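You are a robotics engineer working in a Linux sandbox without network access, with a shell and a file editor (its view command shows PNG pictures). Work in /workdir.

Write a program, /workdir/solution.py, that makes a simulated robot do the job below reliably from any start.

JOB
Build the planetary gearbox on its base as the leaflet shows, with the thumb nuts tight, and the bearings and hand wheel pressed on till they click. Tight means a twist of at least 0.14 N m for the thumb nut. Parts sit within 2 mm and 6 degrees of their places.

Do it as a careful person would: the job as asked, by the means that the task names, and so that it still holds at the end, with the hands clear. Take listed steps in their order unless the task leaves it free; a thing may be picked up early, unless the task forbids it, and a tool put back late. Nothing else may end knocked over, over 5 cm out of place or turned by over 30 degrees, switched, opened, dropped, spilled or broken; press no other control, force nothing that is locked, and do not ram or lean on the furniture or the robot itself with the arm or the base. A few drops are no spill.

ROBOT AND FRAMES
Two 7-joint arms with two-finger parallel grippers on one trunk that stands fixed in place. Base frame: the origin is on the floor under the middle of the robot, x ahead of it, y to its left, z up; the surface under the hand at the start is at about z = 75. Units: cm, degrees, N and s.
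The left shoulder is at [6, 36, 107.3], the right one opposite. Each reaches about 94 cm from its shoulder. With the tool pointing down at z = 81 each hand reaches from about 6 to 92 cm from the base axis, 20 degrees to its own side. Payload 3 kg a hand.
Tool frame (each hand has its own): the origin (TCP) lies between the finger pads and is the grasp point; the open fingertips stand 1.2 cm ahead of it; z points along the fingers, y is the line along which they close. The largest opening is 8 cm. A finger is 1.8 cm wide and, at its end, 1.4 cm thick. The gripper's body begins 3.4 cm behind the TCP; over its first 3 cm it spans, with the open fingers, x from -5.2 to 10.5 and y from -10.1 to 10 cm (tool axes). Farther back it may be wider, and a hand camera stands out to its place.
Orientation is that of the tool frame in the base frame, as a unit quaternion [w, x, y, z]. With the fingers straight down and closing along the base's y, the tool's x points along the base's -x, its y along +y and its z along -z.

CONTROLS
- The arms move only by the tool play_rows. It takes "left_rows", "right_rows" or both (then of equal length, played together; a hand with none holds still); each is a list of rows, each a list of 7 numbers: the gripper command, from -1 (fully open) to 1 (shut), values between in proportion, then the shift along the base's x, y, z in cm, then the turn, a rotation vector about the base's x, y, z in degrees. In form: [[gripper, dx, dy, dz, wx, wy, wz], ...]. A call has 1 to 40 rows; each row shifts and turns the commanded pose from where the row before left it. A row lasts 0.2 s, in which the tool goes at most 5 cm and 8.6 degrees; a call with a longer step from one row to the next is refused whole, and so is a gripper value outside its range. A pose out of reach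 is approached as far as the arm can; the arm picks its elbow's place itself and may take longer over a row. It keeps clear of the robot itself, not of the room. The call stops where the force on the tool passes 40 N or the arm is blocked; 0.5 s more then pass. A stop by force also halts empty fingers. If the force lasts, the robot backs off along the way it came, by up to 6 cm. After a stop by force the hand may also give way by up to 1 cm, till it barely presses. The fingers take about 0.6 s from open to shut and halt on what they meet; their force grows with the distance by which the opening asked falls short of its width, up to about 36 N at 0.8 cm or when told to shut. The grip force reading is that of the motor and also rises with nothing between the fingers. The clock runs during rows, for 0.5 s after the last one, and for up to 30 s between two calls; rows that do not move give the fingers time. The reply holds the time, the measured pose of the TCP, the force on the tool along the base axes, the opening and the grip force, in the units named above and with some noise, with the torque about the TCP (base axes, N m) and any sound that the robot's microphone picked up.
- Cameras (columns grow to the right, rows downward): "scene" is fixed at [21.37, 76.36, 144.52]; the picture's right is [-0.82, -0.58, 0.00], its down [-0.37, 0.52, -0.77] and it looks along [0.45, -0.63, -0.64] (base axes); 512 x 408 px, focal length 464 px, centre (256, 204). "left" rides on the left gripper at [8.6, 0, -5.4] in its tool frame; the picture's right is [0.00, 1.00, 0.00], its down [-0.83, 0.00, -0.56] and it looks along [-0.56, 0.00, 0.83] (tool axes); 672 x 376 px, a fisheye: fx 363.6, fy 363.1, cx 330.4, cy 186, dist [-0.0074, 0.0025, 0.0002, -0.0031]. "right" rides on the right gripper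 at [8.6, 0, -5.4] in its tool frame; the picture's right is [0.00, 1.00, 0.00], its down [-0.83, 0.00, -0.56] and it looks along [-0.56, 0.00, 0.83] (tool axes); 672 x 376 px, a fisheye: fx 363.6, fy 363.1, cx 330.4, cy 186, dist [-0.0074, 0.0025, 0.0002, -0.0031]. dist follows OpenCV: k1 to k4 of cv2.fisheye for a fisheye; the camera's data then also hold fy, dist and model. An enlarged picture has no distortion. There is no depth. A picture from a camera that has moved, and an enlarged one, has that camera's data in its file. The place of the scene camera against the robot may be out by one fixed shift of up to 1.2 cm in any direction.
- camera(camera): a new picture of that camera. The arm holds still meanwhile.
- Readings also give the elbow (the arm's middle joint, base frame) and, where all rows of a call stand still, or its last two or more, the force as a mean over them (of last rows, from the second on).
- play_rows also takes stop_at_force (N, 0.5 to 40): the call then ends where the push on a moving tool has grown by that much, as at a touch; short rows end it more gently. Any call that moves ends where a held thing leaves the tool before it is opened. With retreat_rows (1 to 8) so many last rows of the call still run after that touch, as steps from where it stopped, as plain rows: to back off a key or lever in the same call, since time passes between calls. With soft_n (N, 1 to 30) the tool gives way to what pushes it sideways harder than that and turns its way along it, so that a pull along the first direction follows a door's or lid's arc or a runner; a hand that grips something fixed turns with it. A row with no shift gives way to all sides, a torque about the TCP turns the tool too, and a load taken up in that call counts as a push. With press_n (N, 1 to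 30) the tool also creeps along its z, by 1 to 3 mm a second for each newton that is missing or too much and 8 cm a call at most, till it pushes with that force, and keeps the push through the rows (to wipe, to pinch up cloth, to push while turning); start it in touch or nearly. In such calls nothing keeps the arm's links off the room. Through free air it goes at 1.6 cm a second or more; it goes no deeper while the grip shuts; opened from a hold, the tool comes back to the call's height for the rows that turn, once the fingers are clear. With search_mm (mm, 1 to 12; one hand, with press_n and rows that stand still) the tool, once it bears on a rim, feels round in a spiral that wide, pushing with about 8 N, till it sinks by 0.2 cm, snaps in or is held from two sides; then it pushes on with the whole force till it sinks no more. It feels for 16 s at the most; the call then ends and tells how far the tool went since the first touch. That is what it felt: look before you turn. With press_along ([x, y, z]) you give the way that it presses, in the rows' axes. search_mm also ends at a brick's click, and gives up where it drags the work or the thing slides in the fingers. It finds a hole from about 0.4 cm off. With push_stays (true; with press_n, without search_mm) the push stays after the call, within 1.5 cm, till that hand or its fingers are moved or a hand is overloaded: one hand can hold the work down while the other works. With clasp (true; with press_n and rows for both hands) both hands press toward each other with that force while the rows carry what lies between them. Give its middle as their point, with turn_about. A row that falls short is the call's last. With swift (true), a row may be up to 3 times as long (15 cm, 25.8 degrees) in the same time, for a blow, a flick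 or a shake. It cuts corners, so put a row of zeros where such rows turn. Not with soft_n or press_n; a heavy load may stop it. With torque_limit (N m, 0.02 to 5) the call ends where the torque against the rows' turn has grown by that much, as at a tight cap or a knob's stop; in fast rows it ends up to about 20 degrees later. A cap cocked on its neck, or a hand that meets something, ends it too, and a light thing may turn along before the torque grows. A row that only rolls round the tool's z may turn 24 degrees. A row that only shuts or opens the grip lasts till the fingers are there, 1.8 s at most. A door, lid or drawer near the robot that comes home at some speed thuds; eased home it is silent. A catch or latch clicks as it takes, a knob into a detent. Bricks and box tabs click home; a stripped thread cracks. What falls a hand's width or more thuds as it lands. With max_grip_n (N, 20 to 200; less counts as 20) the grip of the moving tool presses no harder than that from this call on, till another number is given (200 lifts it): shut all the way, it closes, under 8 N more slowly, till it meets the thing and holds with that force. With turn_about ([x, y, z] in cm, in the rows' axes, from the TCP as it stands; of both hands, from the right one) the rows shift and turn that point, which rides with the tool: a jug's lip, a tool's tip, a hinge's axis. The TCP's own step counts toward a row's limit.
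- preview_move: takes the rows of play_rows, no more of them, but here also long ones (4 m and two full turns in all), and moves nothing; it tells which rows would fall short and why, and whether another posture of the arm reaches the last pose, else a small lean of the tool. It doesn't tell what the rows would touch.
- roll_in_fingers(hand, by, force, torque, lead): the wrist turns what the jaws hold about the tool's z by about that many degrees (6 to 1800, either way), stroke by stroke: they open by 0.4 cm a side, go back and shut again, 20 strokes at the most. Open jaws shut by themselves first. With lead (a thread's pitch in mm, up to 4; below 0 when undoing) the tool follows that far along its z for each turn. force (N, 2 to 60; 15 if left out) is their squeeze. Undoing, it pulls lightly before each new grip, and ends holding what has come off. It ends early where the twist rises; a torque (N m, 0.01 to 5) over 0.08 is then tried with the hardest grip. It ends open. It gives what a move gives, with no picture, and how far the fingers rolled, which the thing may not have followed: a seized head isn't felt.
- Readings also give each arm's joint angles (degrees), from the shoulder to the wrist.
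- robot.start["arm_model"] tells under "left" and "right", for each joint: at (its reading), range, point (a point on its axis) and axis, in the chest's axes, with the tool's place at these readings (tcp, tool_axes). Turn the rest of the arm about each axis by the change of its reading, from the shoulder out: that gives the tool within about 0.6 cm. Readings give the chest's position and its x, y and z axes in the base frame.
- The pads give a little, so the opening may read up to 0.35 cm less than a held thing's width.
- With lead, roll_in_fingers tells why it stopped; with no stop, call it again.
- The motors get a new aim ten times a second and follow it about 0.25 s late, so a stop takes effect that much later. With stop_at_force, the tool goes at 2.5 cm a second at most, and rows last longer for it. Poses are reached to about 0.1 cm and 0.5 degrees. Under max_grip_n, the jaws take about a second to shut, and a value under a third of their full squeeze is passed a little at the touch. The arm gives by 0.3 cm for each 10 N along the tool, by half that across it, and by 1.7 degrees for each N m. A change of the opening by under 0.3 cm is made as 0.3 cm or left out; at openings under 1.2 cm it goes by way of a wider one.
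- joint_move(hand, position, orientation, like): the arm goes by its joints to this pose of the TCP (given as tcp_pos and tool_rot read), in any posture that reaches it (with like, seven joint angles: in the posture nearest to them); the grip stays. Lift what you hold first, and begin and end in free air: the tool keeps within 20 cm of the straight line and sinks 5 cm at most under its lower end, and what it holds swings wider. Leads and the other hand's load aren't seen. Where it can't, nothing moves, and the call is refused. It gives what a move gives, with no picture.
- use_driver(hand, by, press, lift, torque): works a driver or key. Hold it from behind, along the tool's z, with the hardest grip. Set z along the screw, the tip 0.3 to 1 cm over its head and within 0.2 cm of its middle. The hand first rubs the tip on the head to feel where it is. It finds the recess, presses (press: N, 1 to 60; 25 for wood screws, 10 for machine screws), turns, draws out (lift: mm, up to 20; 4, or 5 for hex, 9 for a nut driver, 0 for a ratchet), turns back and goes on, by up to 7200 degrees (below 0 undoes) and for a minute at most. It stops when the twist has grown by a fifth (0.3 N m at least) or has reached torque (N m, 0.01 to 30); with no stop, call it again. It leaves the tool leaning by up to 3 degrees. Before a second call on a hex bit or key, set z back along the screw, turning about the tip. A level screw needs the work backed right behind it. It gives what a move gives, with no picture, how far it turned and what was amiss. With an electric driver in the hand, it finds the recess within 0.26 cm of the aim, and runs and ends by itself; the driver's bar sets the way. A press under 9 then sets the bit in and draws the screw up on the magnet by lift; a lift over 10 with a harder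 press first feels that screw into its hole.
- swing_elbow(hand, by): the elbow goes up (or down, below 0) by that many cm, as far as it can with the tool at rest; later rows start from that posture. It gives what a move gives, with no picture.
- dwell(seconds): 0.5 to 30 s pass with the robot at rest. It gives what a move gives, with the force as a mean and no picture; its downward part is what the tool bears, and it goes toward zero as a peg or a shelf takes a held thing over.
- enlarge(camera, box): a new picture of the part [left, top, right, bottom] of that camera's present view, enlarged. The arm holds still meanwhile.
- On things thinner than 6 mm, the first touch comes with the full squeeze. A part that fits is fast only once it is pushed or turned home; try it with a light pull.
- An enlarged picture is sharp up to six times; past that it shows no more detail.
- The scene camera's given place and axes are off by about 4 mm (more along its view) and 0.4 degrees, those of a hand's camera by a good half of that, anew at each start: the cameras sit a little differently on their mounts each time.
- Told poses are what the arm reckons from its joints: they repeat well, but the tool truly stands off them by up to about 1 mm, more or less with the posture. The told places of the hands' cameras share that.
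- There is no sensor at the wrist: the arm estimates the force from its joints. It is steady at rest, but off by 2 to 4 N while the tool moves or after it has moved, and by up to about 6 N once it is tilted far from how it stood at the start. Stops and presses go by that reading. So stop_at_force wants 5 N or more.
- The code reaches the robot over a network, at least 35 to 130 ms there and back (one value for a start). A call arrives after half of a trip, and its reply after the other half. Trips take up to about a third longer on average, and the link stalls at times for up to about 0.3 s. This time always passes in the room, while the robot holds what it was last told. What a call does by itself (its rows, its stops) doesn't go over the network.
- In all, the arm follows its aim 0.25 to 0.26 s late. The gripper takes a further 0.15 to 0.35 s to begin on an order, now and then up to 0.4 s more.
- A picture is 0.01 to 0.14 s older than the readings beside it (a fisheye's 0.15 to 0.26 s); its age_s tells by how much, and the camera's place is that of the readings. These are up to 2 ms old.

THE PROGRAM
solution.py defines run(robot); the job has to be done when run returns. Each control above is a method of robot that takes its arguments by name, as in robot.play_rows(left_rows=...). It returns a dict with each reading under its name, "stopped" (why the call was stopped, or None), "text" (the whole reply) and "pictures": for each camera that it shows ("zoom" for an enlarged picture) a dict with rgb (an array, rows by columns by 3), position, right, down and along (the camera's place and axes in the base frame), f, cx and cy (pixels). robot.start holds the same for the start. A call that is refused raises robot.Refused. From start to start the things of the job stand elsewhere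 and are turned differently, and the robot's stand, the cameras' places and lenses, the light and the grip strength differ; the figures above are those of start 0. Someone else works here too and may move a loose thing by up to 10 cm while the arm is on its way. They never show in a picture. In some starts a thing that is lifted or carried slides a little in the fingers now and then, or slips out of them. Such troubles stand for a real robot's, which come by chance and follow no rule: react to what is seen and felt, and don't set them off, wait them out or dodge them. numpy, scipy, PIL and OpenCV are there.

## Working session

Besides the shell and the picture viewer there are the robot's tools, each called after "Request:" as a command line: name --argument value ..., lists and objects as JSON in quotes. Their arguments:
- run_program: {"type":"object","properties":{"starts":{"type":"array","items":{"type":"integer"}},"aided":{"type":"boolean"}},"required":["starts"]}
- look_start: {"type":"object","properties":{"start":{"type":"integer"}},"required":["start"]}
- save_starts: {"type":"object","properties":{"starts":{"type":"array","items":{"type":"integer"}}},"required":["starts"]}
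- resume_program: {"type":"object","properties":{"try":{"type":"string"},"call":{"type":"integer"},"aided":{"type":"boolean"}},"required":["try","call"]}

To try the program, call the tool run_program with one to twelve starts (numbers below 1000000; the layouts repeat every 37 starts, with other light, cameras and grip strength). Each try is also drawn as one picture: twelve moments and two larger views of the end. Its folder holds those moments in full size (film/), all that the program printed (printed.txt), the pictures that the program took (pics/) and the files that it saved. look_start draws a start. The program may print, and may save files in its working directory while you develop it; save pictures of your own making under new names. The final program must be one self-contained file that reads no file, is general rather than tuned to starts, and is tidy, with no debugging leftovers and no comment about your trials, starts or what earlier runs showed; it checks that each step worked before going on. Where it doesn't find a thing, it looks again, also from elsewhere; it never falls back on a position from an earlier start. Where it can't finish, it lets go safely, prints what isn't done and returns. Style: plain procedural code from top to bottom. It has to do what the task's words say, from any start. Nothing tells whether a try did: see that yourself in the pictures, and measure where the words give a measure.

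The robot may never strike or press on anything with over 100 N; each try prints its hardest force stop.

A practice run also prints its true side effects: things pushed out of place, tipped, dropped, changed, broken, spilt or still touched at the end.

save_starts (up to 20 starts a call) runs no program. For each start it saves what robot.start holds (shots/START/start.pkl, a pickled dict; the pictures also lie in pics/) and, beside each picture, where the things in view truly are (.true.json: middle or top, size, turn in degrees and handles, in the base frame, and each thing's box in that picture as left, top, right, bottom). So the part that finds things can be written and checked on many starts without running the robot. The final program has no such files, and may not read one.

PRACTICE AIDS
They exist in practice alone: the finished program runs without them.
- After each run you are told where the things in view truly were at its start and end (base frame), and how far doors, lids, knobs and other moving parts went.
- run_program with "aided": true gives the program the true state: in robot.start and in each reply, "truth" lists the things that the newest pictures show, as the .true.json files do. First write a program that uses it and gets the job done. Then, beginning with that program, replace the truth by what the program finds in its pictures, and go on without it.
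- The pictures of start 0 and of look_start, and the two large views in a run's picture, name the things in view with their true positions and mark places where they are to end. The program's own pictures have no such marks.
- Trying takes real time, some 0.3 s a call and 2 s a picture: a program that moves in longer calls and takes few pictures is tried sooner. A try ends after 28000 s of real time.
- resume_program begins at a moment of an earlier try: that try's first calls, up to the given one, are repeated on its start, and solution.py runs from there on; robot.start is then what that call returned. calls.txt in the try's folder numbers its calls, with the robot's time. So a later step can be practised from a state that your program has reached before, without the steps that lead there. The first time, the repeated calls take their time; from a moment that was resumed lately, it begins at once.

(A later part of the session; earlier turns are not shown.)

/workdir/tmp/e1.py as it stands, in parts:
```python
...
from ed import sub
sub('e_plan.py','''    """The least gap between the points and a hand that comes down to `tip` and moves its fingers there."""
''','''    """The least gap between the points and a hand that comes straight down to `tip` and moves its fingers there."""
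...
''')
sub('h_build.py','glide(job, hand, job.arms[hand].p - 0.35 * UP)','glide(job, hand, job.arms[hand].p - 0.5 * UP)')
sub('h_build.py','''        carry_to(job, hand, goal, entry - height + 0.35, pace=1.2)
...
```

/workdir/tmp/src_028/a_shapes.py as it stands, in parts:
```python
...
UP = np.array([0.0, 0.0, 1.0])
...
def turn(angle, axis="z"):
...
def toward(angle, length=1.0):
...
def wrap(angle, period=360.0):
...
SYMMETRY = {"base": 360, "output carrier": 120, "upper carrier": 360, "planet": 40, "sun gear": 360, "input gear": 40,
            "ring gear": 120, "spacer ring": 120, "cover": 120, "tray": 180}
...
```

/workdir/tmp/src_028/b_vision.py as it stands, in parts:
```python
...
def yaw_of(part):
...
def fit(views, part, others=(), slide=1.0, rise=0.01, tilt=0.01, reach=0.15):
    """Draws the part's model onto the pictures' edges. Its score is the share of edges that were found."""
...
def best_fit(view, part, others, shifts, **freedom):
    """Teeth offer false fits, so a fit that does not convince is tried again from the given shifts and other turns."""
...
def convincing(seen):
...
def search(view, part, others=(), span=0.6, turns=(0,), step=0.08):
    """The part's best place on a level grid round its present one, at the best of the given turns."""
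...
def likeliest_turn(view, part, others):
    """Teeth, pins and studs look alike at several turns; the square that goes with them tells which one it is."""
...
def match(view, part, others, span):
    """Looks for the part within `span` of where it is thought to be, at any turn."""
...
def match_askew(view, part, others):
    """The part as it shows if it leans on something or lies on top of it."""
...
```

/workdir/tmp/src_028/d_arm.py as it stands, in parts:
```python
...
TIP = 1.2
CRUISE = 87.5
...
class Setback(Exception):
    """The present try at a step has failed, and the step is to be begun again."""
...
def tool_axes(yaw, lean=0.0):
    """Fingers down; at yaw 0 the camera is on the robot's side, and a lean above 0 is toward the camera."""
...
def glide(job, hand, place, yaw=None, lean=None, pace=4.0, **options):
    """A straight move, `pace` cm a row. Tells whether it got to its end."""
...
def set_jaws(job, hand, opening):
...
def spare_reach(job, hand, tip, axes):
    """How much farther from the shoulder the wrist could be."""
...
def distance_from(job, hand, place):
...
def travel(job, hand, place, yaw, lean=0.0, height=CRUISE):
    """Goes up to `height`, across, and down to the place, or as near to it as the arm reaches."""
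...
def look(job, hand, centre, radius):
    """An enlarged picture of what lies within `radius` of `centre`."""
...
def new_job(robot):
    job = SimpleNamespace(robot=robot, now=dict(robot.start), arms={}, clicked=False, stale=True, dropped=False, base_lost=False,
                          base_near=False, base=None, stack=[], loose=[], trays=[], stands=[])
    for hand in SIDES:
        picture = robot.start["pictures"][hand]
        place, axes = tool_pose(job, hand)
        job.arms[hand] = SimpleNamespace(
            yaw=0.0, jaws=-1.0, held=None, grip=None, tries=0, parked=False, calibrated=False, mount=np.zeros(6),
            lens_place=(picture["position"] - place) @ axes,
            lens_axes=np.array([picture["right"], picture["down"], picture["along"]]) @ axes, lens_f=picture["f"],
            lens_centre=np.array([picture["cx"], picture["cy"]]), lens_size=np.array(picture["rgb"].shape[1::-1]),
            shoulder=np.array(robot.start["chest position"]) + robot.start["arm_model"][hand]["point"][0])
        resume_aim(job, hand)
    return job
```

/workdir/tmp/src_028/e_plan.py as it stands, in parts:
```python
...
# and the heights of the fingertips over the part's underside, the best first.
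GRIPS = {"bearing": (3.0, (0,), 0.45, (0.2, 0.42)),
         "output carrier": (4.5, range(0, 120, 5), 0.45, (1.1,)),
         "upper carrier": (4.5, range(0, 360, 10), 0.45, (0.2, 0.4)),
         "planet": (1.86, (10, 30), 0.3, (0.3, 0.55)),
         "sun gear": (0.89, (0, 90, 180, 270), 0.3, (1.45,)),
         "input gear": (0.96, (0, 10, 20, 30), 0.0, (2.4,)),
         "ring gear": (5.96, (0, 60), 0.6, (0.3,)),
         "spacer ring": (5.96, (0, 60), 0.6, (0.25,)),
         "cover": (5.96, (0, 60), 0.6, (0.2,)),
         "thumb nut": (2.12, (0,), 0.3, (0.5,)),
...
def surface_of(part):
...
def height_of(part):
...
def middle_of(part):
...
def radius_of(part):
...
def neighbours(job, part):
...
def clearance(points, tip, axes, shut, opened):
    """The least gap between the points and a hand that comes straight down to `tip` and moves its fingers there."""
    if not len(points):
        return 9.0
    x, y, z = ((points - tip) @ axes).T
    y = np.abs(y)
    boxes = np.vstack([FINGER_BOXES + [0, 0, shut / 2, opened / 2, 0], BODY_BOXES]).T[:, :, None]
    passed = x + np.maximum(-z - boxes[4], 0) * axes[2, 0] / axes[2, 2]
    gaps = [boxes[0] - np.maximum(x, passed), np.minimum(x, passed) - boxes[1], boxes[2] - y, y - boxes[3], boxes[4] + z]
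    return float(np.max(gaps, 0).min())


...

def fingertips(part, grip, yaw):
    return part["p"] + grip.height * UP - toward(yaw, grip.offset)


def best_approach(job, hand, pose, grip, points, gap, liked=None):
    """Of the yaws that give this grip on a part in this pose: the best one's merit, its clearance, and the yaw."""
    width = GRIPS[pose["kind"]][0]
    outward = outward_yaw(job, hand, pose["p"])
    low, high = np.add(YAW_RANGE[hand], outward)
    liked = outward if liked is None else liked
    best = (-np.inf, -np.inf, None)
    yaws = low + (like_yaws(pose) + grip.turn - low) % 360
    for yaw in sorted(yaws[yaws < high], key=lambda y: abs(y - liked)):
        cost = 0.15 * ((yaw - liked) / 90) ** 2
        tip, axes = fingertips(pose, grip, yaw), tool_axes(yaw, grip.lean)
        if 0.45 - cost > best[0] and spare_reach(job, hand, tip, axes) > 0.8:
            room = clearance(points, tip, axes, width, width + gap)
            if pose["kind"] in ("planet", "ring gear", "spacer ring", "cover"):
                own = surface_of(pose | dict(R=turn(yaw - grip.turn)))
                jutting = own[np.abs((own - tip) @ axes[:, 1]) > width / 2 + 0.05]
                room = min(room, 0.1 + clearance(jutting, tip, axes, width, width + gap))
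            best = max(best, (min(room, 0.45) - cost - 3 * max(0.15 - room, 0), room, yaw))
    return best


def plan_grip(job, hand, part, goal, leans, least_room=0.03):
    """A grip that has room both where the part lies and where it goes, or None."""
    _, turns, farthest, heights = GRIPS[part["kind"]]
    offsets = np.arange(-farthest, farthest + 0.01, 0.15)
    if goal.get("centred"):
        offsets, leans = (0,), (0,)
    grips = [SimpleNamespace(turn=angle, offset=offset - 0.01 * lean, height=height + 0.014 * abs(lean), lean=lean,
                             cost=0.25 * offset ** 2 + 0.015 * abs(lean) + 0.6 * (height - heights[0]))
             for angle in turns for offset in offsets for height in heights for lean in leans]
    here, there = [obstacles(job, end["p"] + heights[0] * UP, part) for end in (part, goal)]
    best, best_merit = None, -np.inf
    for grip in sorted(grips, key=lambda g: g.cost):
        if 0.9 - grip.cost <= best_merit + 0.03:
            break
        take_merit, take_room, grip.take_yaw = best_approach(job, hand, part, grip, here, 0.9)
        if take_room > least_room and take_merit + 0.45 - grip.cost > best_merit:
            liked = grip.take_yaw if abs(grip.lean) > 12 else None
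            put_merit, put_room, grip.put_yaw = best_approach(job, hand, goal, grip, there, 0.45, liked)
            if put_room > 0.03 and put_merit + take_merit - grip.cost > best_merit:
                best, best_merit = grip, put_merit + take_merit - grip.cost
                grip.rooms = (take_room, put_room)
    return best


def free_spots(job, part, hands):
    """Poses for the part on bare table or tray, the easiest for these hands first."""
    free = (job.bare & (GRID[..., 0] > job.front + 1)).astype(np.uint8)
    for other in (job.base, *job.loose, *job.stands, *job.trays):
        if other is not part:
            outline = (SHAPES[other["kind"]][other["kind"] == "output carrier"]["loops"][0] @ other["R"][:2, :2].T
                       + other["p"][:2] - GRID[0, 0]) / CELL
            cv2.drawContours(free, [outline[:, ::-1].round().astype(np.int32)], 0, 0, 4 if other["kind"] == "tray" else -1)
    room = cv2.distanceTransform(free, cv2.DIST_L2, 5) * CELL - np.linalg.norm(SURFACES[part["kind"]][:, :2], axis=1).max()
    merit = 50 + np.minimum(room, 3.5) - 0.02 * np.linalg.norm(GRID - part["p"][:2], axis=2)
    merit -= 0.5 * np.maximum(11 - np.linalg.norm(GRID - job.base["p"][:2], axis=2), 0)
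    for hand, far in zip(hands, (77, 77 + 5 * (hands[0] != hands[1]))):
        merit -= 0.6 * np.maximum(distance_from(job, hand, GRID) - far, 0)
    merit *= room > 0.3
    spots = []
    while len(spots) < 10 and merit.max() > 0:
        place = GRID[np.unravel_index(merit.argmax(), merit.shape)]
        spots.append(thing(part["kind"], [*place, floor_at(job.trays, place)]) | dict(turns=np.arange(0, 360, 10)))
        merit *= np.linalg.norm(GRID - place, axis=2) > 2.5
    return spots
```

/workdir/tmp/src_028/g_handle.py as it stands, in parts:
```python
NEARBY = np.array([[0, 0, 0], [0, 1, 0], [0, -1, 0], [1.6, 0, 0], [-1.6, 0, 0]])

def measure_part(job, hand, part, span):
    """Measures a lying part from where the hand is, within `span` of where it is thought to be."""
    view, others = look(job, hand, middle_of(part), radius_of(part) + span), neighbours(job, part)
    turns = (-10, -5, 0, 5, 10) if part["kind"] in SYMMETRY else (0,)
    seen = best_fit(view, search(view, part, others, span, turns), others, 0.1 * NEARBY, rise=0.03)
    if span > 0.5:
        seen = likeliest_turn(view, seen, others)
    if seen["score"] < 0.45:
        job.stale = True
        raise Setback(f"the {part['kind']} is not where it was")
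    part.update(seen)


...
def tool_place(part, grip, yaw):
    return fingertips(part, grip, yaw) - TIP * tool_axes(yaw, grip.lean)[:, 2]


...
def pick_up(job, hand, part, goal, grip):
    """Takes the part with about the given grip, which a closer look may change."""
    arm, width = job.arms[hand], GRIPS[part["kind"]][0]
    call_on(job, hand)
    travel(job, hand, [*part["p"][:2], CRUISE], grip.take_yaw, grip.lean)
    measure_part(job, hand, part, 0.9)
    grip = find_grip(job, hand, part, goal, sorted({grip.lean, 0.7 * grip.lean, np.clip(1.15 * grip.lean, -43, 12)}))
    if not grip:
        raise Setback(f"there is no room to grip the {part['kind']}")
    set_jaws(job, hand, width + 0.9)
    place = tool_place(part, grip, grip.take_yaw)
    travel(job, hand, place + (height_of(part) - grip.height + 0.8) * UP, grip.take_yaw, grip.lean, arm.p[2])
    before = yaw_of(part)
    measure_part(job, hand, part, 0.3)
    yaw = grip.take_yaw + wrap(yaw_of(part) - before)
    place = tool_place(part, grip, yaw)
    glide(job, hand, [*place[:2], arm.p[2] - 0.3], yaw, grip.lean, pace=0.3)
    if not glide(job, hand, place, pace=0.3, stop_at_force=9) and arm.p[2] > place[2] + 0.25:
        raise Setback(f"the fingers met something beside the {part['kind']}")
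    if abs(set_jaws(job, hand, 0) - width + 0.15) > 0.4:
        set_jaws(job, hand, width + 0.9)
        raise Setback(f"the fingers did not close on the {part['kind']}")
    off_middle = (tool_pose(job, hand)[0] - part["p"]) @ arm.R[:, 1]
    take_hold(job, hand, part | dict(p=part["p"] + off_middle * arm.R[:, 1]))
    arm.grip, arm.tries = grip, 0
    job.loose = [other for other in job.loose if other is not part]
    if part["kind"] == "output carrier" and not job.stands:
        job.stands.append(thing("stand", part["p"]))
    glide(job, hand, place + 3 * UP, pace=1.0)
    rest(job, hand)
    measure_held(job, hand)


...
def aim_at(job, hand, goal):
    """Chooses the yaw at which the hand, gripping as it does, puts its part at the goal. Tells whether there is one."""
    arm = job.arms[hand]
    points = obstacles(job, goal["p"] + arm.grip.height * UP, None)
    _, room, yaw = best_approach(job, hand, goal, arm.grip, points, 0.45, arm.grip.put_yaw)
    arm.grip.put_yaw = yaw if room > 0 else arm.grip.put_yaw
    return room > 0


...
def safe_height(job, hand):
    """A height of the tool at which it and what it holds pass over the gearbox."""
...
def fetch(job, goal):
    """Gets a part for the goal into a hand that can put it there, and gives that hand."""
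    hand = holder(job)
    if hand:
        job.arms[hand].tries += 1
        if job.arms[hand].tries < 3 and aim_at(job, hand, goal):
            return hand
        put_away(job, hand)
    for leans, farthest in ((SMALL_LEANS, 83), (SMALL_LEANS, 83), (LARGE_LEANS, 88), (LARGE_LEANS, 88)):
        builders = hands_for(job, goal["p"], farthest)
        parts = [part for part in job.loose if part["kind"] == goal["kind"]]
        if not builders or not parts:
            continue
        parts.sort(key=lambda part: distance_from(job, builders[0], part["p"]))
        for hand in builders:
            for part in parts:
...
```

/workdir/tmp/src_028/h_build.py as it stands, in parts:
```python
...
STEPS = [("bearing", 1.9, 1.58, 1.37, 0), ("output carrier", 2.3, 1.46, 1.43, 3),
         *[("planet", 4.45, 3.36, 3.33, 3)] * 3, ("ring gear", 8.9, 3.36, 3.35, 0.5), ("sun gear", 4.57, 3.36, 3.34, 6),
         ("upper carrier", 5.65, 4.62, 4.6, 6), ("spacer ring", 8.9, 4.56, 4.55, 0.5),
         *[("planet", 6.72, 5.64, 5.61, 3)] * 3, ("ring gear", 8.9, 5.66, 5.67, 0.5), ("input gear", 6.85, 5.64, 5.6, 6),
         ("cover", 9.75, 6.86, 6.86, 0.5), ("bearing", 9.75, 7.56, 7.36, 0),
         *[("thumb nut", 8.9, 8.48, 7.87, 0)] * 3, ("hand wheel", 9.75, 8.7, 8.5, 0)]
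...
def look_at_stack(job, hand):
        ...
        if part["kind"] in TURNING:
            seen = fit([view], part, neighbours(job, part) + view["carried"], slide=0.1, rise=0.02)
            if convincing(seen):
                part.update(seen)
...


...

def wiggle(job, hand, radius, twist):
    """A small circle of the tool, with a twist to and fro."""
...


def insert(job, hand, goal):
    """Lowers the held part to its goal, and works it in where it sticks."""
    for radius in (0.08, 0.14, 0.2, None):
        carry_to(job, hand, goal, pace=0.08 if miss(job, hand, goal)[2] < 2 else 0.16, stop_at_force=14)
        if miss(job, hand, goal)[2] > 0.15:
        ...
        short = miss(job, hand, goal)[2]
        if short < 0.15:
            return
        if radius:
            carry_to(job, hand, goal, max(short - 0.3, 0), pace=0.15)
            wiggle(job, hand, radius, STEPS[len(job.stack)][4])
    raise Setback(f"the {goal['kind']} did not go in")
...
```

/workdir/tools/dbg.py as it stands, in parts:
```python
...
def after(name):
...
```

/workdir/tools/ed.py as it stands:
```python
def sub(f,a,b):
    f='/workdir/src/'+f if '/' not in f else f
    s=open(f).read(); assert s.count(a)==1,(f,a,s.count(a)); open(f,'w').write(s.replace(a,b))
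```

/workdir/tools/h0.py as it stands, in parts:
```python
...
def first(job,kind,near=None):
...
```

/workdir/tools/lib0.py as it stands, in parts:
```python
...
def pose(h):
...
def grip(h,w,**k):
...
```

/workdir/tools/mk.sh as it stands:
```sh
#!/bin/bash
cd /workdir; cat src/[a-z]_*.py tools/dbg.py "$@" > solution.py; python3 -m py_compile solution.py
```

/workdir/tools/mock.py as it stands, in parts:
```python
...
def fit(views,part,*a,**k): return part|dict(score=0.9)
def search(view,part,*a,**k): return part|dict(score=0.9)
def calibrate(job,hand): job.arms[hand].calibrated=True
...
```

```bash
cd /workdir && grep -n "def score_of\|^CHROMA_AXES" src/*.py; sed -n 205,250p runs/028_start38/log.txt | cut -c1-260; echo; sed -n 100,135p runs/028_start49/log.txt | cut -c1-260
```

```text
src/b_vision.py:3:CHROMA_AXES = np.array([[1, -1, 0], [1, 1, -2]]) / np.array([[2 ** 0.5], [6 ** 0.5]])
src/b_vision.py:16:def score_of(part):
  held planet [72.36  2.61 82.33] yaw 92.8 tilt [0.1 0.4] s 0.71 moved [-0.02 -0.04  0.01] [-0.1 -0.  -0.1] w 1.72 dbg_0531 
  approach [-0.02   0.019  1.263] F [-0.1 -1.8  1.1]
  inserted [-0.043 -0.034 -0.006] F [-0.4 -1.9  0.9]
  base base [73.54  3.8  74.97] yaw -3.9 tilt [ 0.1 -0. ] s 0.74 [-0.01 -0.02 -0.01] dbg_0547 
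      upp r 0.157 a 169.1 h 4.628 yaw -6.2 t 0.0 s 0.70 | pla r 1.491 a -8.8 h 5.621 yaw 15.6 t 0.0 s 0.89 | pla r 1.692 a 114.9 h 5.610 yaw 16.5 t 0.0 s 0.90 | pla r 1.713 a -133.4 h 5.632 yaw 16.3 t 0.3 s 0.84
  SEAT planet r 1.681 a -132.7 h 5.591 yaw 16.1 tilt 0.1 s 0.82 high -0.02
=== call 547 STEP 12 ring gear t 816.0 real 1650 cpu 181
pick right ring gear [ 74.91 -21.47  75.4 ] yaw -0.1 tilt [ 0. -0.] s 0.87 -> [73.5  3.8 80.6] turn=0 offset=-0.3 height=0.3 lean=0 cost=0.02 take_yaw=-0.07 put_yaw=-3.9 rooms=[0.46, 0.29]
  located ring gear [ 74.94 -21.46  75.37] yaw -0.1 tilt [-0. -0.] s 0.95 [ 0.03  0.   -0.03] -0 dbg_0553
  located ring gear [ 74.98 -21.47  75.38] yaw -0.1 tilt [-0. -0.] s 0.94 [ 0.03 -0.    0.  ] -0 dbg_0558
  held ring gear [ 74.99 -21.48  78.35] yaw 0.0 tilt [ 0.1 -0.2] s 0.89 moved [ 0.   -0.02  0.  ] [-0.2  0.1 -0.1] w 5.84 dbg_0564 
  grip turn=0 offset=-0.3 height=0.3 lean=0 cost=0.02 take_yaw=-0.08 put_yaw=-3.9 rooms=[0.46, 0.29]
  base base [73.49  3.78 74.95] yaw -3.9 tilt [ 0.1 -0. ] s 0.85 [-0.04 -0.02 -0.02] dbg_0568 
      upp r 0.173 a 169.5 h 4.625 yaw -9.6 t 0.0 s 0.85 | pla r 1.491 a -8.8 h 5.621 yaw 15.6 t 0.0 s 0.89 | pla r 1.683 a 114.8 h 5.610 yaw 16.4 t 0.0 s 0.89 | pla r 1.696 a -132.9 h 5.610 yaw 16.2 t 0.0 s 0.85
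  held ring gear [73.48  3.85 85.06] yaw -3.9 tilt [0.3 0.6] s 0.94 moved [ 0.04  0.03 -0.03] [ 0.1 -0.   0.1] w 5.84 dbg_0569 
  base base [73.51  3.79 74.93] yaw -3.8 tilt [ 0.1 -0. ] s 0.86 [ 0.01  0.01 -0.02] dbg_0573 
  held ring gear [73.57  3.8  84.46] yaw -3.8 tilt [0.  0.2] s 0.93 moved [-0.02  0.    0.03] [-0.   0.1 -0. ] w 5.84 dbg_0574 
  approach [ 9.000e-03 -2.000e-03  3.375e+00] F [ 1.8 -0.8 -0.2]
    [584] >> stopped in row 22 (right hand): the force on the tool changed by as much as was asked; the commanded pose now lies on the row's li | 
    [584] play: p [73.83  3.81 83.2 ] err [0.02 0.05 1.09] F [2.0, -1.8, 1.1] M [0.04, 0.22, 0.15] w 5.84 t 866.7
  held ring gear [73.53  3.79 81.69] yaw -3.9 tilt [0.4 0.6] s 0.90 moved [-0.   -0.03 -0.02] [0.1 0.  0. ] w 5.84 dbg_0586 
    [588] wiggled: p [73.8   3.74 83.03] err [-0.01 -0.06  0.13] F [1.4, -2.0, 3.8] M [0.09, 0.2, 0.07] w 5.84 t 874.6
  held ring gear [73.45  3.76 81.43] yaw -3.9 tilt [4.7 0.3] s 0.91 moved [ 0.07  0.01 -0.02] [-0.1  4.3 -0. ] w 5.84 dbg_0590 
    [592] wiggled: p [73.82  3.76 82.92] err [-0.06 -0.02  0.3 ] F [-1.4, -1.3, 6.6] M [-0.11, 0.36, -0.04] w 5.84 t 884.4
  held ring gear [73.45  3.76 81.43] yaw -3.9 tilt [4.8 0.3] s 0.89 moved [ 0.   -0.   -0.01] [ 0.1  0.  -0.1] w 5.84 dbg_0594 
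    [596] wiggled: p [73.86  3.81 82.92] err [-0.02  0.03  0.31] F [-3.6, -2.2, 8.4] M [-0.21, 0.19, -0.01] w 5.84 t 893.7
  held ring gear [73.51  3.82 81.43] yaw -4.0 tilt [4.8 0.3] s 0.90 moved [-0.03 -0.02  0.03] [0.1 0.2 0.2] w 5.84 dbg_0598 
Setback: the ring gear did not go in
=== call 598 BACKOFF t 895.7 real 1923 cpu 187
=== call 601 STEP 12 ring gear t 900.3 real 1956 cpu 187
  base base [73.45  3.77 74.92] yaw -3.8 tilt [ 0.1 -0. ] s 0.85 [-0.06 -0.02 -0.01] dbg_0604 
      upp r 0.173 a 169.5 h 4.625 yaw -13.9 t 0.0 s 0.85 | pla r 1.491 a -8.8 h 5.621 yaw 15.6 t 0.0 s 0.89 | pla r 1.713 a 106.3 h 5.610 yaw -15.1 t 0.0 s 0.93 | pla r 1.696 a -132.9 h 5.610 yaw 16.2 t 0.0 s 0.85
  held ring gear [73.5   3.75 84.1 ] yaw -3.9 tilt [ 5.  -0.2] s 0.92 moved [-0.01  0.01 -0.01] [ 0.1 -0.3 -0. ] w 5.84 dbg_0605 
  base base [73.43  3.76 74.94] yaw -3.8 tilt [ 0.1 -0. ] s 0.88 [-0.01 -0.01  0.02] dbg_0609 
  held ring gear [73.48  3.74 84.37] yaw -4.0 tilt [4.5 0.1] s 0.91 moved [ 0.03 -0.01 -0.03] [-0.1 -0.1 -0. ] w 5.84 dbg_0610 
  approach [0.012 0.004 3.524] F [ 1.5 -1.2  0. ]
  held ring gear [73.41  3.78 80.92] yaw -3.7 tilt [3.9 0.3] s 0.88 moved [0.02 0.02 0.02] [-0.  -0.2  0. ] w 5.84 dbg_0615 
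    [617] wiggled: p [73.76  3.77 82.28] err [-0.05  0.02  0.17] F [-0.7, 1.0, 1.0] M [-0.16, -0.09, 0.08] w 5.84 t 926.8
  held ring gear [73.45  3.75 80.8 ] yaw -3.9 tilt [2.2 0.3] s 0.86 moved [-0.06 -0.04 -0.03] [-0.  -1.6 -0.1] w 5.84 dbg_0619 
    [621] wiggled: p [73.71  3.73 82.17] err [-0.05 -0.06  0.12] F [1.3, 1.1, 2.0] M [-0.2, -0.06, 0.2] w 5.84 t 934.1
  inserted [-0.037 -0.054  0.115] F [1.3 1.2 1.9]
  base base [73.44  3.74 74.92] yaw -3.8 tilt [0.1 0. ] s 0.74 [ 0.01 -0.02 -0.01] dbg_0628 
      pla r 1.667 a -9.0 h 5.631 yaw 16.6 t 0.0 s 0.85 | pla r 1.598 a 107.2 h 5.612 yaw -15.6 t 0.0 s 0.90 | pla r 1.568 a -127.4 h 5.613 yaw 15.4 t 0.0 s 0.83
  SEAT ring gear r 0.011 a -77.0 h 5.705 yaw -0.5 tilt 0.2 s 0.89 high 0.04
=== call 628 STEP 13 input gear t 940.7 real 2149 cpu 196
pick right input gear [ 83.23 -26.06  75.  ] yaw 22.4 tilt [-0.  0.] s 0.71 -> [73.4  3.7 80.6] turn=0 offset=-0.0 height=2.4 lean=0 cost=0.0 take_yaw=22.45 put_yaw=42.18 rooms=[3.6, 0.87]

pick left ring gear [73.7 36.4 75.4] yaw 117.2 tilt [ 0. -0.] s 0.78 -> [73.5 10.3 78.4] turn=0 offset=-0.56 height=0.36 lean=-4 cost=0.15 take_yaw=-2.77 put_yaw=-38.43 rooms=[0.72, 0.33]
  located ring gear [73.62 36.41 75.39] yaw 117.3 tilt [-0.  0.] s 0.94 [-0.07  0.01 -0.01] 0 dbg_0274
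  located ring gear [73.6  36.41 75.42] yaw 117.3 tilt [-0.  0.] s 0.94 [-0.02  0.01  0.03] 0 dbg_0279
  held ring gear [73.58 36.33 78.36] yaw 117.3 tilt [0. 0.] s 0.88 moved [-0.   -0.06  0.02] [0. 0. 0.] w 5.83 dbg_0285 
  grip turn=0 offset=-0.57 height=0.34 lean=-2.8 cost=0.13 take_yaw=-2.75 put_yaw=-38.43 rooms=[0.73, 0.33]
  base base [73.54 10.27 75.04] yaw -158.4 tilt [0. 0.] s 0.85 [ 0.01  0.01 -0.01] dbg_0289 
      out r 0.019 a -179.8 h 1.403 yaw 3.3 t 0.0 s 0.95 | pla r 1.629 a 121.4 h 3.312 yaw -13.2 t 0.0 s 0.83 | pla r 1.645 a -120.0 h 3.311 yaw -19.6 t 0.0 s 0.94 | pla r 1.593 a 0.6 h 3.323 yaw -14.6 t 0.0 s 0.93
  held ring gear [73.55 10.22 85.4 ] yaw 81.5 tilt [ 0. -0.] s 0.87 moved [-0.06 -0.03 -0.01] [-0.1  0.   0.1] w 5.83 dbg_0290 
  base base [73.53 10.27 75.06] yaw -158.4 tilt [0. 0.] s 0.84 [-0.01  0.    0.02] dbg_0294 
  held ring gear [73.54 10.23 84.59] yaw 81.6 tilt [ 0.  -0.1] s 0.89 moved [ 0.04 -0.   -0.03] [-0.  0. -0.] w 5.83 dbg_0295 
  approach [0.051 0.043 5.691] F [ 0.3 -1.8  1. ]
    [305] >> stopped in row 35 (left hand): the force on the tool changed by as much as was asked; the commanded pose now lies on the row's lin | 
    [305] play: p [74.1   9.97 80.96] err [0.03 0.01 1.07] F [0.3, -0.6, 1.7] M [0.17, 0.05, 0.2] w 5.83 t 492.9
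  held ring gear [73.57 10.27 79.45] yaw 81.7 tilt [ 0.  -0.3] s 0.89 moved [-0.01 -0.01  0.03] [-0.1 -0.  -0.1] w 5.83 dbg_0307 
    [309] wiggled: p [74.09  9.99 80.85] err [0.03 0.02 0.2 ] F [-0.5, 1.3, 6.8] M [0.15, 0.19, 0.21] w 5.83 t 500.9
  held ring gear [73.54 10.31 79.25] yaw 81.7 tilt [ 2.2 -3. ] s 0.86 moved [ 0.03 -0.   -0.  ] [-0.   3.1 -0.1] w 5.83 dbg_0311 
    [313] wiggled: p [74.1   9.97 80.75] err [0.01 0.01 0.3 ] F [-1.2, 0.2, 7.4] M [0.19, 0.18, 0.17] w 5.83 t 510.5
  held ring gear [73.54 10.28 79.26] yaw 81.7 tilt [ 2.7 -3.1] s 0.86 moved [-0.   -0.01 -0.03] [-0.1  0.6 -0. ] w 5.83 dbg_0315 
    [317] wiggled: p [74.1   9.89 80.72] err [ 0.01 -0.08  0.3 ] F [0.6, -0.7, 9.1] M [0.09, 0.22, 0.17] w 5.83 t 519.6
  held ring gear [73.56 10.28 79.25] yaw 81.9 tilt [ 2.6 -3.6] s 0.88 moved [ 0.04  0.06 -0.  ] [-0.1  0.3 -0.2] w 5.83 dbg_0319 
Setback: the ring gear did not go in
=== call 319 BACKOFF t 521.6 real 1215 cpu 138
=== call 322 STEP 5 ring gear t 526.7 real 1228 cpu 138
  base base [73.47 10.37 75.02] yaw -157.9 tilt [0. 0.] s 0.84 [-0.06  0.09 -0.04] dbg_0325 
      out r 0.008 a -136.3 h 1.403 yaw 4.8 t 0.0 s 0.94 | pla r 1.628 a 121.5 h 3.312 yaw -12.8 t 0.0 s 0.72 | pla r 1.604 a -117.6 h 3.303 yaw -17.8 t 0.0 s 0.90 | pla r 1.627 a 2.3 h 3.319 yaw 2.5 t 0.0 s 0.95
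  held ring gear [73.51 10.33 84.52] yaw 81.5 tilt [ 3.  -2.5] s 0.91 moved [-0.   -0.01  0.  ] [-0.2 -0.2 -0.1] w 5.83 dbg_0326 
  base base [73.44 10.38 75.03] yaw -157.9 tilt [0. 0.] s 0.84 [-0.03  0.01  0.01] dbg_0330 
  held ring gear [73.38 10.35 84.49] yaw 82.0 tilt [ 2.6 -2.8] s 0.89 moved [ 0.03 -0.03 -0.01] [ 0.1 -0.1  0.1] w 5.83 dbg_0331 
  approach [-5.000e-03 -4.000e-03  5.818e+00] F [0.7 0.1 0.9]
    [338] >> stopped in row 37 (left hand): the force on the tool changed by as much as was asked; the commanded pose now lies on the row's lin | 
    [338] play: p [74.05 10.05 80.61] err [0.01 0.03 0.77] F [-0.2, -0.8, 1.9] M [0.07, -0.02, 0.14] w 5.83 t 550.3
  held ring gear [73.49 10.4  79.22] yaw 82.1 tilt [ 1.7 -2.6] s 0.87 moved [-0.04  0.02 -0.01] [-0.1 -1.  -0.3] w 5.83 dbg_0340 
    [342] wiggled: p [74.    9.99 80.32] err [ 0.   -0.04 -0.04] F [2.5, 2.0, 2.0] M [0.09, 0.26, 0.23] w 5.83 t 558.3
  inserted [ 0.017 -0.05   0.094] F [0.9 1.2 5.1]
  base base [73.45 10.34 75.01] yaw -157.9 tilt [0. 0.] s 0.85 [ 0.01 -0.03 -0.01] dbg_0349 
      out r 0.007 a 1.7 h 1.402 yaw 6.8 t 0.0 s 0.83 | pla r 1.610 a 123.5 h 3.310 yaw -6.7 t 0.0 s 0.93 | pla r 1.605 a -115.2 h 3.301 yaw -10.5 t 0.0 s 0.90 | pla r 1.616 a 3.0 h 3.319 yaw -6.2 t 0.0 s 0.94
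```

```bash
cd /workdir && python3 - <<'EOF'
exec(open('tools/ed.py').read())
sub('b_vision.py','''def score_of(part):''','''def slope_along(part, yaw):
    """How steeply the part's underside rises in that direction, in degrees."""
    return float(-np.degrees(np.arcsin(part["R"][:, 2] @ toward(yaw))))


def askew(part):
    return part["R"][2, 2] < np.cos(np.radians(3))


def score_of(part):''')
sub('e_plan.py','''    gaps = [boxes[0] - np.maximum(x, passed), np.minimum(x, passed) - boxes[1], boxes[2] - y, y - boxes[3], boxes[4] + z]
''','''    # A light touch under the fingertips does no harm, so a small gap there is as good as a larger one elsewhere.
    under = (boxes[4] + z) * np.where(boxes[4], 1, 4)
    gaps = [boxes[0] - np.maximum(x, passed), np.minimum(x, passed) - boxes[1], boxes[2] - y, y - boxes[3], under]
''')
sub('e_plan.py','''def fingertips(part, grip, yaw):
    return part["p"] + grip.height * UP - toward(yaw, grip.offset)


def best_approach(job, hand, pose, grip, points, gap, liked=None):''','''def lean_on(part, grip, yaw):
    """The hand's lean for this grip: it follows a part that lies askew."""
    return grip.lean + slope_along(part, yaw)


def fingertips(part, grip, yaw):
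    sag = GRIPS[part["kind"]][0] / 2 * abs(part["R"][:, 2] @ toward(yaw + 90))
    return part["p"] + tool_axes(yaw, slope_along(part, yaw)) @ [grip.offset, 0, -grip.height] - sag * UP


def best_approach(job, hand, pose, grip, points, gap, liked=None, spare=0.8):''')
sub('e_plan.py','''        cost = 0.15 * ((yaw - liked) / 90) ** 2
        tip, axes = fingertips(pose, grip, yaw), tool_axes(yaw, grip.lean)
        if 0.45 - cost > best[0] and spare_reach(job, hand, tip, axes) > 0.8:''','''        lean, cross_slope = lean_on(pose, grip, yaw), abs(slope_along(pose, yaw + 90))
        cost = 0.15 * ((yaw - liked) / 90) ** 2 + 0.05 * cross_slope
        if 0.45 - cost <= best[0] or not -44 < lean < 14 or cross_slope > 15:
            continue
        tip, axes = fingertips(pose, grip, yaw), tool_axes(yaw, lean)
        if spare_reach(job, hand, tip, axes) > spare:''')
sub('e_plan.py','''own = surface_of(pose | dict(R=turn(yaw - grip.turn)))''','''own = surface_of(pose | dict(R=pose["R"] @ turn(yaw - grip.turn - yaw_of(pose))))''')
sub('e_plan.py','''    """A grip that has room both where the part lies and where it goes, or None."""
''','''    """A grip that has room both where the part lies and where it goes, or None. A part askew has to be laid flat first."""
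    if askew(part) and not goal.get("free"):
        return None
''')
sub('e_plan.py','''dict(turns=np.arange(0, 360, 10)))''','''dict(turns=np.arange(0, 360, 10), free=True))''')
sub('e_plan.py','''GRIPS = {"bearing": (3.0, (0,), 0.45, (0.2, 0.42)),
         "output carrier": (4.5, range(0, 120, 5), 0.45, (1.1,)),
         "upper carrier": (4.5, range(0, 360, 10), 0.45, (0.2, 0.4)),''','''GRIPS = {"bearing": (3.0, (0,), 0.45, (0.1, 0.38)),
         "output carrier": (4.5, range(0, 120, 5), 0.45, (0.75, 1.1)),
         "upper carrier": (4.5, range(0, 360, 10), 0.45, (0.08, 0.4)),''')
sub('e_plan.py','''         "ring gear": (5.96, (0, 60), 0.6, (0.3,)),
         "spacer ring": (5.96, (0, 60), 0.6, (0.25,)),
         "cover": (5.96, (0, 60), 0.6, (0.2,)),''','''         "ring gear": (5.96, (0, 60), 0.6, (0.12, 0.3)),
         "spacer ring": (5.96, (0, 60), 0.6, (0.08,)),
         "cover": (5.96, (0, 60), 0.6, (0.08,)),''')
sub('e_plan.py','''    _, turns, farthest, heights = GRIPS[part["kind"]]''','''    width, turns, farthest, heights = GRIPS[part["kind"]]''')
sub('e_plan.py','''0.6 * (height - heights[0]))''','''0.3 * width * (height - heights[0]))''')

sub('g_handle.py','''def measure_part(job, hand, part, span):
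    """Measures a lying part from where the hand is, within `span` of where it is thought to be."""
    view, others = look(job, hand, middle_of(part), radius_of(part) + span), neighbours(job, part)
    turns = (-10, -5, 0, 5, 10) if part["kind"] in SYMMETRY else (0,)
    seen = best_fit(view, search(view, part, others, span, turns), others, 0.1 * NEARBY, rise=0.03)
    if span > 0.5:
        seen = likeliest_turn(view, seen, others)
    if seen["score"] < 0.45:
''','''def measure_part(job, hand, part, first):
    """Measures a lying part from where the hand is. The first look also doubts how it is turned and that it lies flat."""
    view, others = look(job, hand, middle_of(part), radius_of(part) + (0.9 if first else 0.3)), neighbours(job, part)
    found = match(view, part, others, 0.9) if first else search(view, part, others, 0.3, (0, -5, 5))
    freedom = dict(rise=0.2, tilt=3) if askew(part) else dict(rise=0.03)
    seen = best_fit(view, found, others, 0.1 * NEARBY, **freedom)
    if first:
        seen = likeliest_turn(view, seen, others)
    if first and seen["score"] < 0.7:
        leaning = match_askew(view, seen, others)
        seen = leaning if leaning["score"] > seen["score"] + 0.15 else seen
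    if seen["score"] < 0.45:
''')
sub('g_handle.py','''    return fingertips(part, grip, yaw) - TIP * tool_axes(yaw, grip.lean)[:, 2]''','''    return fingertips(part, grip, yaw) - TIP * tool_axes(yaw, lean_on(part, grip, yaw))[:, 2]''')
sub('g_handle.py','''    travel(job, hand, [*part["p"][:2], CRUISE], grip.take_yaw, grip.lean)
    measure_part(job, hand, part, 0.9)''','''    travel(job, hand, [*part["p"][:2], CRUISE], grip.take_yaw, lean_on(part, grip, grip.take_yaw))
    measure_part(job, hand, part, True)''')
sub('g_handle.py','''        raise Setback(f"there is no room to grip the {part['kind']}")
    set_jaws(job, hand, width + 0.9)
    place = tool_place(part, grip, grip.take_yaw)
    travel(job, hand, place + (height_of(part) - grip.height + 0.8) * UP, grip.take_yaw, grip.lean, arm.p[2])
    before = yaw_of(part)
    measure_part(job, hand, part, 0.3)
    yaw = grip.take_yaw + wrap(yaw_of(part) - before)
    place = tool_place(part, grip, yaw)
    glide(job, hand, [*place[:2], arm.p[2] - 0.3], yaw, grip.lean, pace=0.3)
''','''        raise Setback(f"the {part['kind']} does not lie as the grip needs it")
    set_jaws(job, hand, width + 0.9)
    yaw, before = grip.take_yaw, yaw_of(part)
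    above = surface_of(part)[:, 2].max() + 0.8 - fingertips(part, grip, yaw)[2]
    travel(job, hand, tool_place(part, grip, yaw) + above * UP, yaw, lean_on(part, grip, yaw), arm.p[2])
    measure_part(job, hand, part, False)
    yaw += wrap(yaw_of(part) - before) if part["kind"] in SYMMETRY else 0
    place = tool_place(part, grip, yaw)
    glide(job, hand, [*place[:2], arm.p[2] - 0.3], yaw, lean_on(part, grip, yaw), pace=0.3)
''')
sub('g_handle.py','''    arm.grip, arm.tries = grip, 0
''','''    arm.grip, arm.tries_left = grip, 0 if askew(part) else 2
''')
sub('g_handle.py','''        job.arms[hand].tries += 1
        if job.arms[hand].tries < 3 and aim_at(job, hand, goal):
''','''        job.arms[hand].tries_left -= 1
        if job.arms[hand].tries_left >= 0 and aim_at(job, hand, goal):
''')
sub('d_arm.py','tries=0,','tries_left=0,')
sub('g_handle.py','''points, 0.45, arm.grip.put_yaw)''','''points, 0.45, arm.grip.put_yaw, 0.4)''')
sub('h_build.py','''("bearing", 9.75, 7.56, 7.36, 0)''','''("bearing", 9.75, 7.88, 7.36, 0)''')
sub('h_build.py','''    for radius in (0.08, 0.14, 0.2, None):
''','''    _, entry, height, _, twist = STEPS[len(job.stack)]
    for radius in (0.08, 0.14, 0.2, None):
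''')
sub('h_build.py','''        if short < 0.15:
            return''','''        if short < (0.15 if radius else min(0.3, (entry - height) / 2)):
            return''')
sub('h_build.py','''wiggle(job, hand, radius, STEPS[len(job.stack)][4])''','''wiggle(job, hand, radius, twist)''')
EOF
sed -i 's/^def search(view,part/def match(view,part,*a,**k): return part|dict(score=0.9)\ndef search(view,part/' tools/mock.py
(time python3 tools/mock.py -v 0 13 17) 2>&1 | grep -v "planet\|thumb" | cut -c1-220
```

```text
    left bearing [66.7 48.2 75.4] -> [78.2 15.3 76.6] {'turn': 0, 'offset': 0.41, 'height': 0.44, 'lean': 4, 'cost': 0.36, 'take_yaw': 40.0, 'put_yaw': 9.97, 'rooms': [0.83, 0.18]}
    left output carrier [74.8 32.1 75.4] -> [78.2 15.3 76.5] {'turn': 55, 'offset': 0.23, 'height': 0.85, 'lean': 7, 'cost': 0.13, 'take_yaw': 48.47, 'put_yaw': 9.97, 'rooms': [1.68, 0.29]}
    left ring gear [75.2 42.6 75.4] -> [78.2 15.3 78.4] {'turn': 60, 'offset': 0.56, 'height': 0.18, 'lean': 4, 'cost': 0.15, 'take_yaw': 53.28, 'put_yaw': 9.97, 'rooms': [0.74, 0.41]}
    left sun gear [66.2 43.7 75.4] -> [78.2 15.3 78.4] {'turn': 180, 'offset': -0.15, 'height': 1.45, 'lean': 0, 'cost': 0.01, 'take_yaw': 82.99, 'put_yaw': -50.03, 'rooms': [9.0, 0.54]}
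    left upper carrier [74.3 -2.4 75.4] -> [78.2 15.3 79.6] {'turn': 150, 'offset': 0.15, 'height': 0.08, 'lean': 0, 'cost': 0.01, 'take_yaw': -47.52, 'put_yaw': 9.97, 'rooms': [1.76, 0.43]}
    left spacer ring [76.4 53.1 75.4] -> [78.2 15.3 79.6] {'turn': 0, 'offset': -0.3, 'height': 0.08, 'lean': 0, 'cost': 0.02, 'take_yaw': -6.62, 'put_yaw': -50.03, 'rooms': [0.46, 0.36]}
    right ring gear [ 74.9 -11.4  75.4] -> [65.8 19.2 75. ] {'turn': 60, 'offset': 0.39, 'height': 0.2, 'lean': 6, 'cost': 0.14, 'take_yaw': 60.08, 'put_yaw': 40.0, 'rooms': [0.57, 0.57]}
    left ring gear [65.8 19.2 75. ] -> [78.2 15.3 80.7] {'turn': 0, 'offset': -0.3, 'height': 0.12, 'lean': 0, 'cost': 0.02, 'take_yaw': -20.0, 'put_yaw': -50.03, 'rooms': [0.46, 0.42]}
    left input gear [ 65.9 -11.4  75.4] -> [78.2 15.3 80.6] {'turn': 0, 'offset': -0.0, 'height': 2.4, 'lean': 0, 'cost': 0.0, 'take_yaw': -49.27, 'put_yaw': -10.03, 'rooms': [9.0, 0.87]}
    right cover [ 74.9 -22.   75.4] -> [65.8 19.2 75. ] {'turn': 60, 'offset': 0.39, 'height': 0.16, 'lean': 6, 'cost': 0.14, 'take_yaw': 60.01, 'put_yaw': 40.0, 'rooms': [0.57, 0.57]}
    left cover [65.8 19.2 75. ] -> [78.2 15.3 81.9] {'turn': 0, 'offset': -0.3, 'height': 0.08, 'lean': 0, 'cost': 0.02, 'take_yaw': -20.0, 'put_yaw': -50.03, 'rooms': [0.46, 0.28]}
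    left bearing [ 65.9 -16.   75.4] -> [78.2 15.3 82.9] {'turn': 0, 'offset': 0.15, 'height': 0.1, 'lean': 0, 'cost': 0.01, 'take_yaw': -40.0, 'put_yaw': 9.97, 'rooms': [0.86, 0.4]}
    right hand wheel [ 65.9 -25.   75.4] -> [72.8 -1.8 75.4] {'turn': 0, 'offset': 0.0, 'height': 0.8, 'lean': 0, 'cost': 0.0, 'take_yaw': 10.0, 'put_yaw': 30.0, 'rooms': [0.8, 2.18]}
    left hand wheel [72.8 -1.8 75.4] -> [78.2 15.3 83.7] {'turn': 0, 'offset': 0.0, 'height': 0.8, 'lean': 0, 'cost': 0.0, 'take_yaw': -30.0, 'put_yaw': -20.03, 'rooms': [2.08, 0.92]}
The gearbox is built.
0 calls 851 rows 3099 17 s
    left bearing [68.1 41.7 75.4] -> [76.5 10.8 76.6] {'turn': 0, 'offset': 0.41, 'height': 0.44, 'lean': 4, 'cost': 0.36, 'take_yaw': 40.0, 'put_yaw': 6.86, 'rooms': [0.45, 0.18]}
    left output carrier [77.6 26.5 75.4] -> [76.5 10.8 76.5] {'turn': 55, 'offset': 0.23, 'height': 0.85, 'lean': 7, 'cost': 0.13, 'take_yaw': -66.96, 'put_yaw': 6.86, 'rooms': [2.04, 0.29]}
    left ring gear [77.  37.2 75.4] -> [76.5 10.8 78.4] {'turn': 60, 'offset': 0.56, 'height': 0.18, 'lean': 4, 'cost': 0.15, 'take_yaw': 59.51, 'put_yaw': 6.86, 'rooms': [0.74, 0.41]}
    left sun gear [68.1 36.9 75.4] -> [76.5 10.8 78.4] {'turn': 90, 'offset': 0.23, 'height': 1.55, 'lean': 7, 'cost': 0.13, 'take_yaw': -2.43, 'put_yaw': 16.86, 'rooms': [9.0, 0.46]}
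    right upper carrier [78.8 -5.7 75.4] -> [67.2  4.5 75. ] {'turn': 270, 'offset': -0.0, 'height': 0.08, 'lean': 0, 'cost': 0.0, 'take_yaw': -15.0, 'put_yaw': 40.0, 'rooms': [1.18, 0.53]}
    left upper carrier [67.2  4.5 75. ] -> [76.5 10.8 79.6] {'turn': 140, 'offset': -0.15, 'height': 0.08, 'lean': 0, 'cost': 0.01, 'take_yaw': -90.0, 'put_yaw': 66.86, 'rooms': [1.02, 0.43]}
    left spacer ring [77.  47.5 75.4] -> [76.5 10.8 79.6] {'turn': 0, 'offset': -0.3, 'height': 0.08, 'lean': 0, 'cost': 0.02, 'take_yaw': -0.48, 'put_yaw': -53.14, 'rooms': [0.46, 0.36]}
    right ring gear [ 80.1 -16.6  75.4] -> [77.5 -5.  75.4] {'turn': 0, 'offset': -0.3, 'height': 0.12, 'lean': 0, 'cost': 0.02, 'take_yaw': -0.13, 'put_yaw': 40.0, 'rooms': [0.46, 0.46]}
    left ring gear [77.5 -5.  75.4] -> [76.5 10.8 80.7] {'turn': 60, 'offset': 0.05, 'height': 0.26, 'lean': 10, 'cost': 0.16, 'take_yaw': -20.0, 'put_yaw': 6.86, 'rooms': [0.05, 0.24]}
    right input gear [ 71.3 -36.5  75. ] -> [70.8 -4.  75.4] {'turn': 0, 'offset': -0.0, 'height': 2.4, 'lean': 0, 'cost': 0.0, 'take_yaw': 4.2, 'put_yaw': 30.0, 'rooms': [3.93, 5.21]}
    left input gear [70.8 -4.  75.4] -> [76.5 10.8 80.6] {'turn': 0, 'offset': -0.0, 'height': 2.4, 'lean': 0, 'cost': 0.0, 'take_yaw': -50.0, 'put_yaw': -13.14, 'rooms': [3.69, 0.87]}
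    right cover [ 80.1 -27.1  75.4] -> [77.5 -5.  75.4] {'turn': 0, 'offset': -0.3, 'height': 0.08, 'lean': 0, 'cost': 0.02, 'take_yaw': -0.14, 'put_yaw': 40.0, 'rooms': [0.46, 0.46]}
    left cover [77.5 -5.  75.4] -> [76.5 10.8 81.9] {'turn': 60, 'offset': 0.05, 'height': 0.22, 'lean': 10, 'cost': 0.16, 'take_yaw': -20.0, 'put_yaw': 6.86, 'rooms': [0.05, 0.18]}
    right bearing [ 71.3 -30.4  75.4] -> [70.8 -4.  75.4] {'turn': 0, 'offset': -0.0, 'height': 0.1, 'lean': 0, 'cost': 0.0, 'take_yaw': 70.0, 'put_yaw': 30.0, 'rooms': [0.48, 0.53]}
    left bearing [70.8 -4.  75.4] -> [76.5 10.8 82.9] {'turn': 0, 'offset': -0.0, 'height': 0.1, 'lean': 0, 'cost': 0.0, 'take_yaw': -30.0, 'put_yaw': 6.86, 'rooms': [0.5, 0.4]}
    right hand wheel [ 77.8 -36.8  75. ] -> [70.8 -4.  75.4] {'turn': 0, 'offset': 0.0, 'height': 0.8, 'lean': 0, 'cost': 0.0, 'take_yaw': 60.0, 'put_yaw': 30.0, 'rooms': [0.71, 0.8]}
    left hand wheel [70.8 -4.  75.4] -> [76.5 10.8 83.7] {'turn': 0, 'offset': 0.0, 'height': 0.8, 'lean': 0, 'cost': 0.0, 'take_yaw': -30.0, 'put_yaw': -23.14, 'rooms': [0.8, 0.92]}
The gearbox is built.
13 calls 912 rows 3393 21 s
    left bearing [61.7 37.5 75.4] -> [74.7  5.1 76.6] {'turn': 0, 'offset': 0.41, 'height': 0.44, 'lean': 4, 'cost': 0.36, 'take_yaw': 40.0, 'put_yaw': 1.6, 'rooms': [0.59, 0.18]}
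    left output carrier [71.2 22.4 75.4] -> [74.7  5.1 76.5] {'turn': 55, 'offset': 0.23, 'height': 0.85, 'lean': 7, 'cost': 0.13, 'take_yaw': -66.43, 'put_yaw': 1.6, 'rooms': [1.91, 0.29]}
    left ring gear [70.4 32.9 75.4] -> [74.7  5.1 78.4] {'turn': 60, 'offset': 0.56, 'height': 0.18, 'lean': 4, 'cost': 0.15, 'take_yaw': -61.23, 'put_yaw': 1.6, 'rooms': [0.74, 0.41]}
    left sun gear [61.6 33.1 75.4] -> [74.7  5.1 78.4] {'turn': 180, 'offset': -0.15, 'height': 1.45, 'lean': 0, 'cost': 0.01, 'take_yaw': 7.55, 'put_yaw': -58.4, 'rooms': [9.0, 0.54]}
    left upper carrier [ 70.9 -11.1  75.4] -> [74.7  5.1 79.6] {'turn': 330, 'offset': -0.04, 'height': 0.14, 'lean': 4, 'cost': 0.06, 'take_yaw': -30.49, 'put_yaw': 1.6, 'rooms': [1.01, 0.45]}
    left spacer ring [70.6 43.4 75.4] -> [74.7  5.1 79.6] {'turn': 0, 'offset': -0.3, 'height': 0.08, 'lean': 0, 'cost': 0.02, 'take_yaw': -1.25, 'put_yaw': -58.4, 'rooms': [0.46, 0.36]}
    right ring gear [ 70.1 -21.5  75.4] -> [74.7  5.1 80.7] {'turn': 60, 'offset': 0.45, 'height': 0.12, 'lean': 0, 'cost': 0.05, 'take_yaw': 60.04, 'put_yaw': 1.6, 'rooms': [0.63, 0.42]}
    left input gear [ 65.6 -12.7  75.4] -> [74.7  5.1 80.6] {'turn': 0, 'offset': -0.0, 'height': 2.4, 'lean': 0, 'cost': 0.0, 'take_yaw': -21.02, 'put_yaw': -18.4, 'rooms': [9.0, 0.87]}
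    right cover [ 70.1 -32.   75.4] -> [74.7  5.1 81.9] {'turn': 60, 'offset': 0.3, 'height': 0.08, 'lean': 0, 'cost': 0.02, 'take_yaw': 60.0, 'put_yaw': 1.6, 'rooms': [0.48, 0.28]}
    right bearing [ 73.9 -40.6  75. ] -> [74.7  5.1 82.9] {'turn': 0, 'offset': 0.3, 'height': 0.1, 'lean': 0, 'cost': 0.02, 'take_yaw': 70.0, 'put_yaw': 1.6, 'rooms': [0.46, 0.4]}
    right hand wheel [ 65.1 -41.4  75. ] -> [74.7  5.1 83.7] {'turn': 0, 'offset': -0.04, 'height': 0.86, 'lean': 4, 'cost': 0.06, 'take_yaw': -50.0, 'put_yaw': 31.6, 'rooms': [0.45, 0.83]}
The gearbox is built.
17 calls 773 rows 2802 17 s

real	0m56.001s
user	0m54.709s
sys	0m0.693s
```

```bash
cd /workdir && sed -i 's/("bearing", 9.75, 7.88, 7.36, 0)/("bearing", 9.75, 7.85, 7.36, 0)/' src/h_build.py && python3 - <<'EOF'
exec(open('tools/ed.py').read())
sub('h_build.py','''            seen = fit([view], part, neighbours(job, part) + view["carried"], slide=0.1, rise=0.02)
            if convincing(seen):''','''            others = neighbours(job, part) + view["carried"]
            seen = fit([view], part, others, slide=0.1, rise=0.02)
            if "carrier" in part["kind"] and part is job.stack[-1] and seen["score"] < 0.7:
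                seen = max(seen, match(view, part, others, 0.1), key=score_of)
            if convincing(seen):''')
EOF
cat > tools/inject.py <<'EOF'
_done=set(); _rng=[None]
@after('pick_up')
def _(r,job,hand,part,goal,grip):
    if _rng[0] is None: _rng[0]=np.random.default_rng(int(abs(job.robot.start['left_tcp_pos'][0])*100)+SEED)
    rng=_rng[0]; kind=part['kind']; a=job.arms[hand]
    if kind not in KINDS or len(job.stack) in _done: return
    _done.add(len(job.stack))
    if rng.random()>CHANCE: return
    R=GRIPS[kind][0]/2; cands=[]
    for o in job.loose:
        if height_of(o)<1.5 and o['kind']!='thumb nut':
            for ang in range(0,360,45): cands.append(('on '+o['kind'],o['p']+toward(ang,GRIPS[o['kind']][0]/2+0.45*R)))
    for t in job.trays:
        for s in (-1,1):
            for u in np.linspace(-14,14,12):
                cands.append(('rim',t['p']+t['R']@[s*(10+rng.choice([-1,1])*0.6*R),u,0]))
    for ang in range(0,360,90):
        for u in (-3,0,3): cands.append(('plate',job.base['p']+job.base['R']@turn(ang)@[5.7+0.5*R,u,0]))
    tall=[o for o in job.loose if height_of(o)>2]
    cands=[c for c in cands if distance_from(job,hand,c[1])<78 and c[1][0]>job.front+6 and all(np.linalg.norm((o['p']-c[1])[:2])>R+4 for o in tall)]
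    if not cands: return
    what,at=cands[rng.integers(len(cands))]
    z=85.5 if what=='plate' or kind=='output carrier' else 80.0
    travel(job,hand,[*at[:2],z],a.yaw,a.lean,safe_height(job,hand))
    set_jaws(job,hand,2*R+1.2)
    a.held=None; job.dropped=True
    raise Setback(f'INJECTED drop of {kind} {what} at {at.round(1)}')
KINDS=('bearing','output carrier','upper carrier','ring gear','spacer ring','cover'); CHANCE=0.55; SEED=0
EOF
tools/mk.sh tools/inject.py
```

```text
(no output)
```

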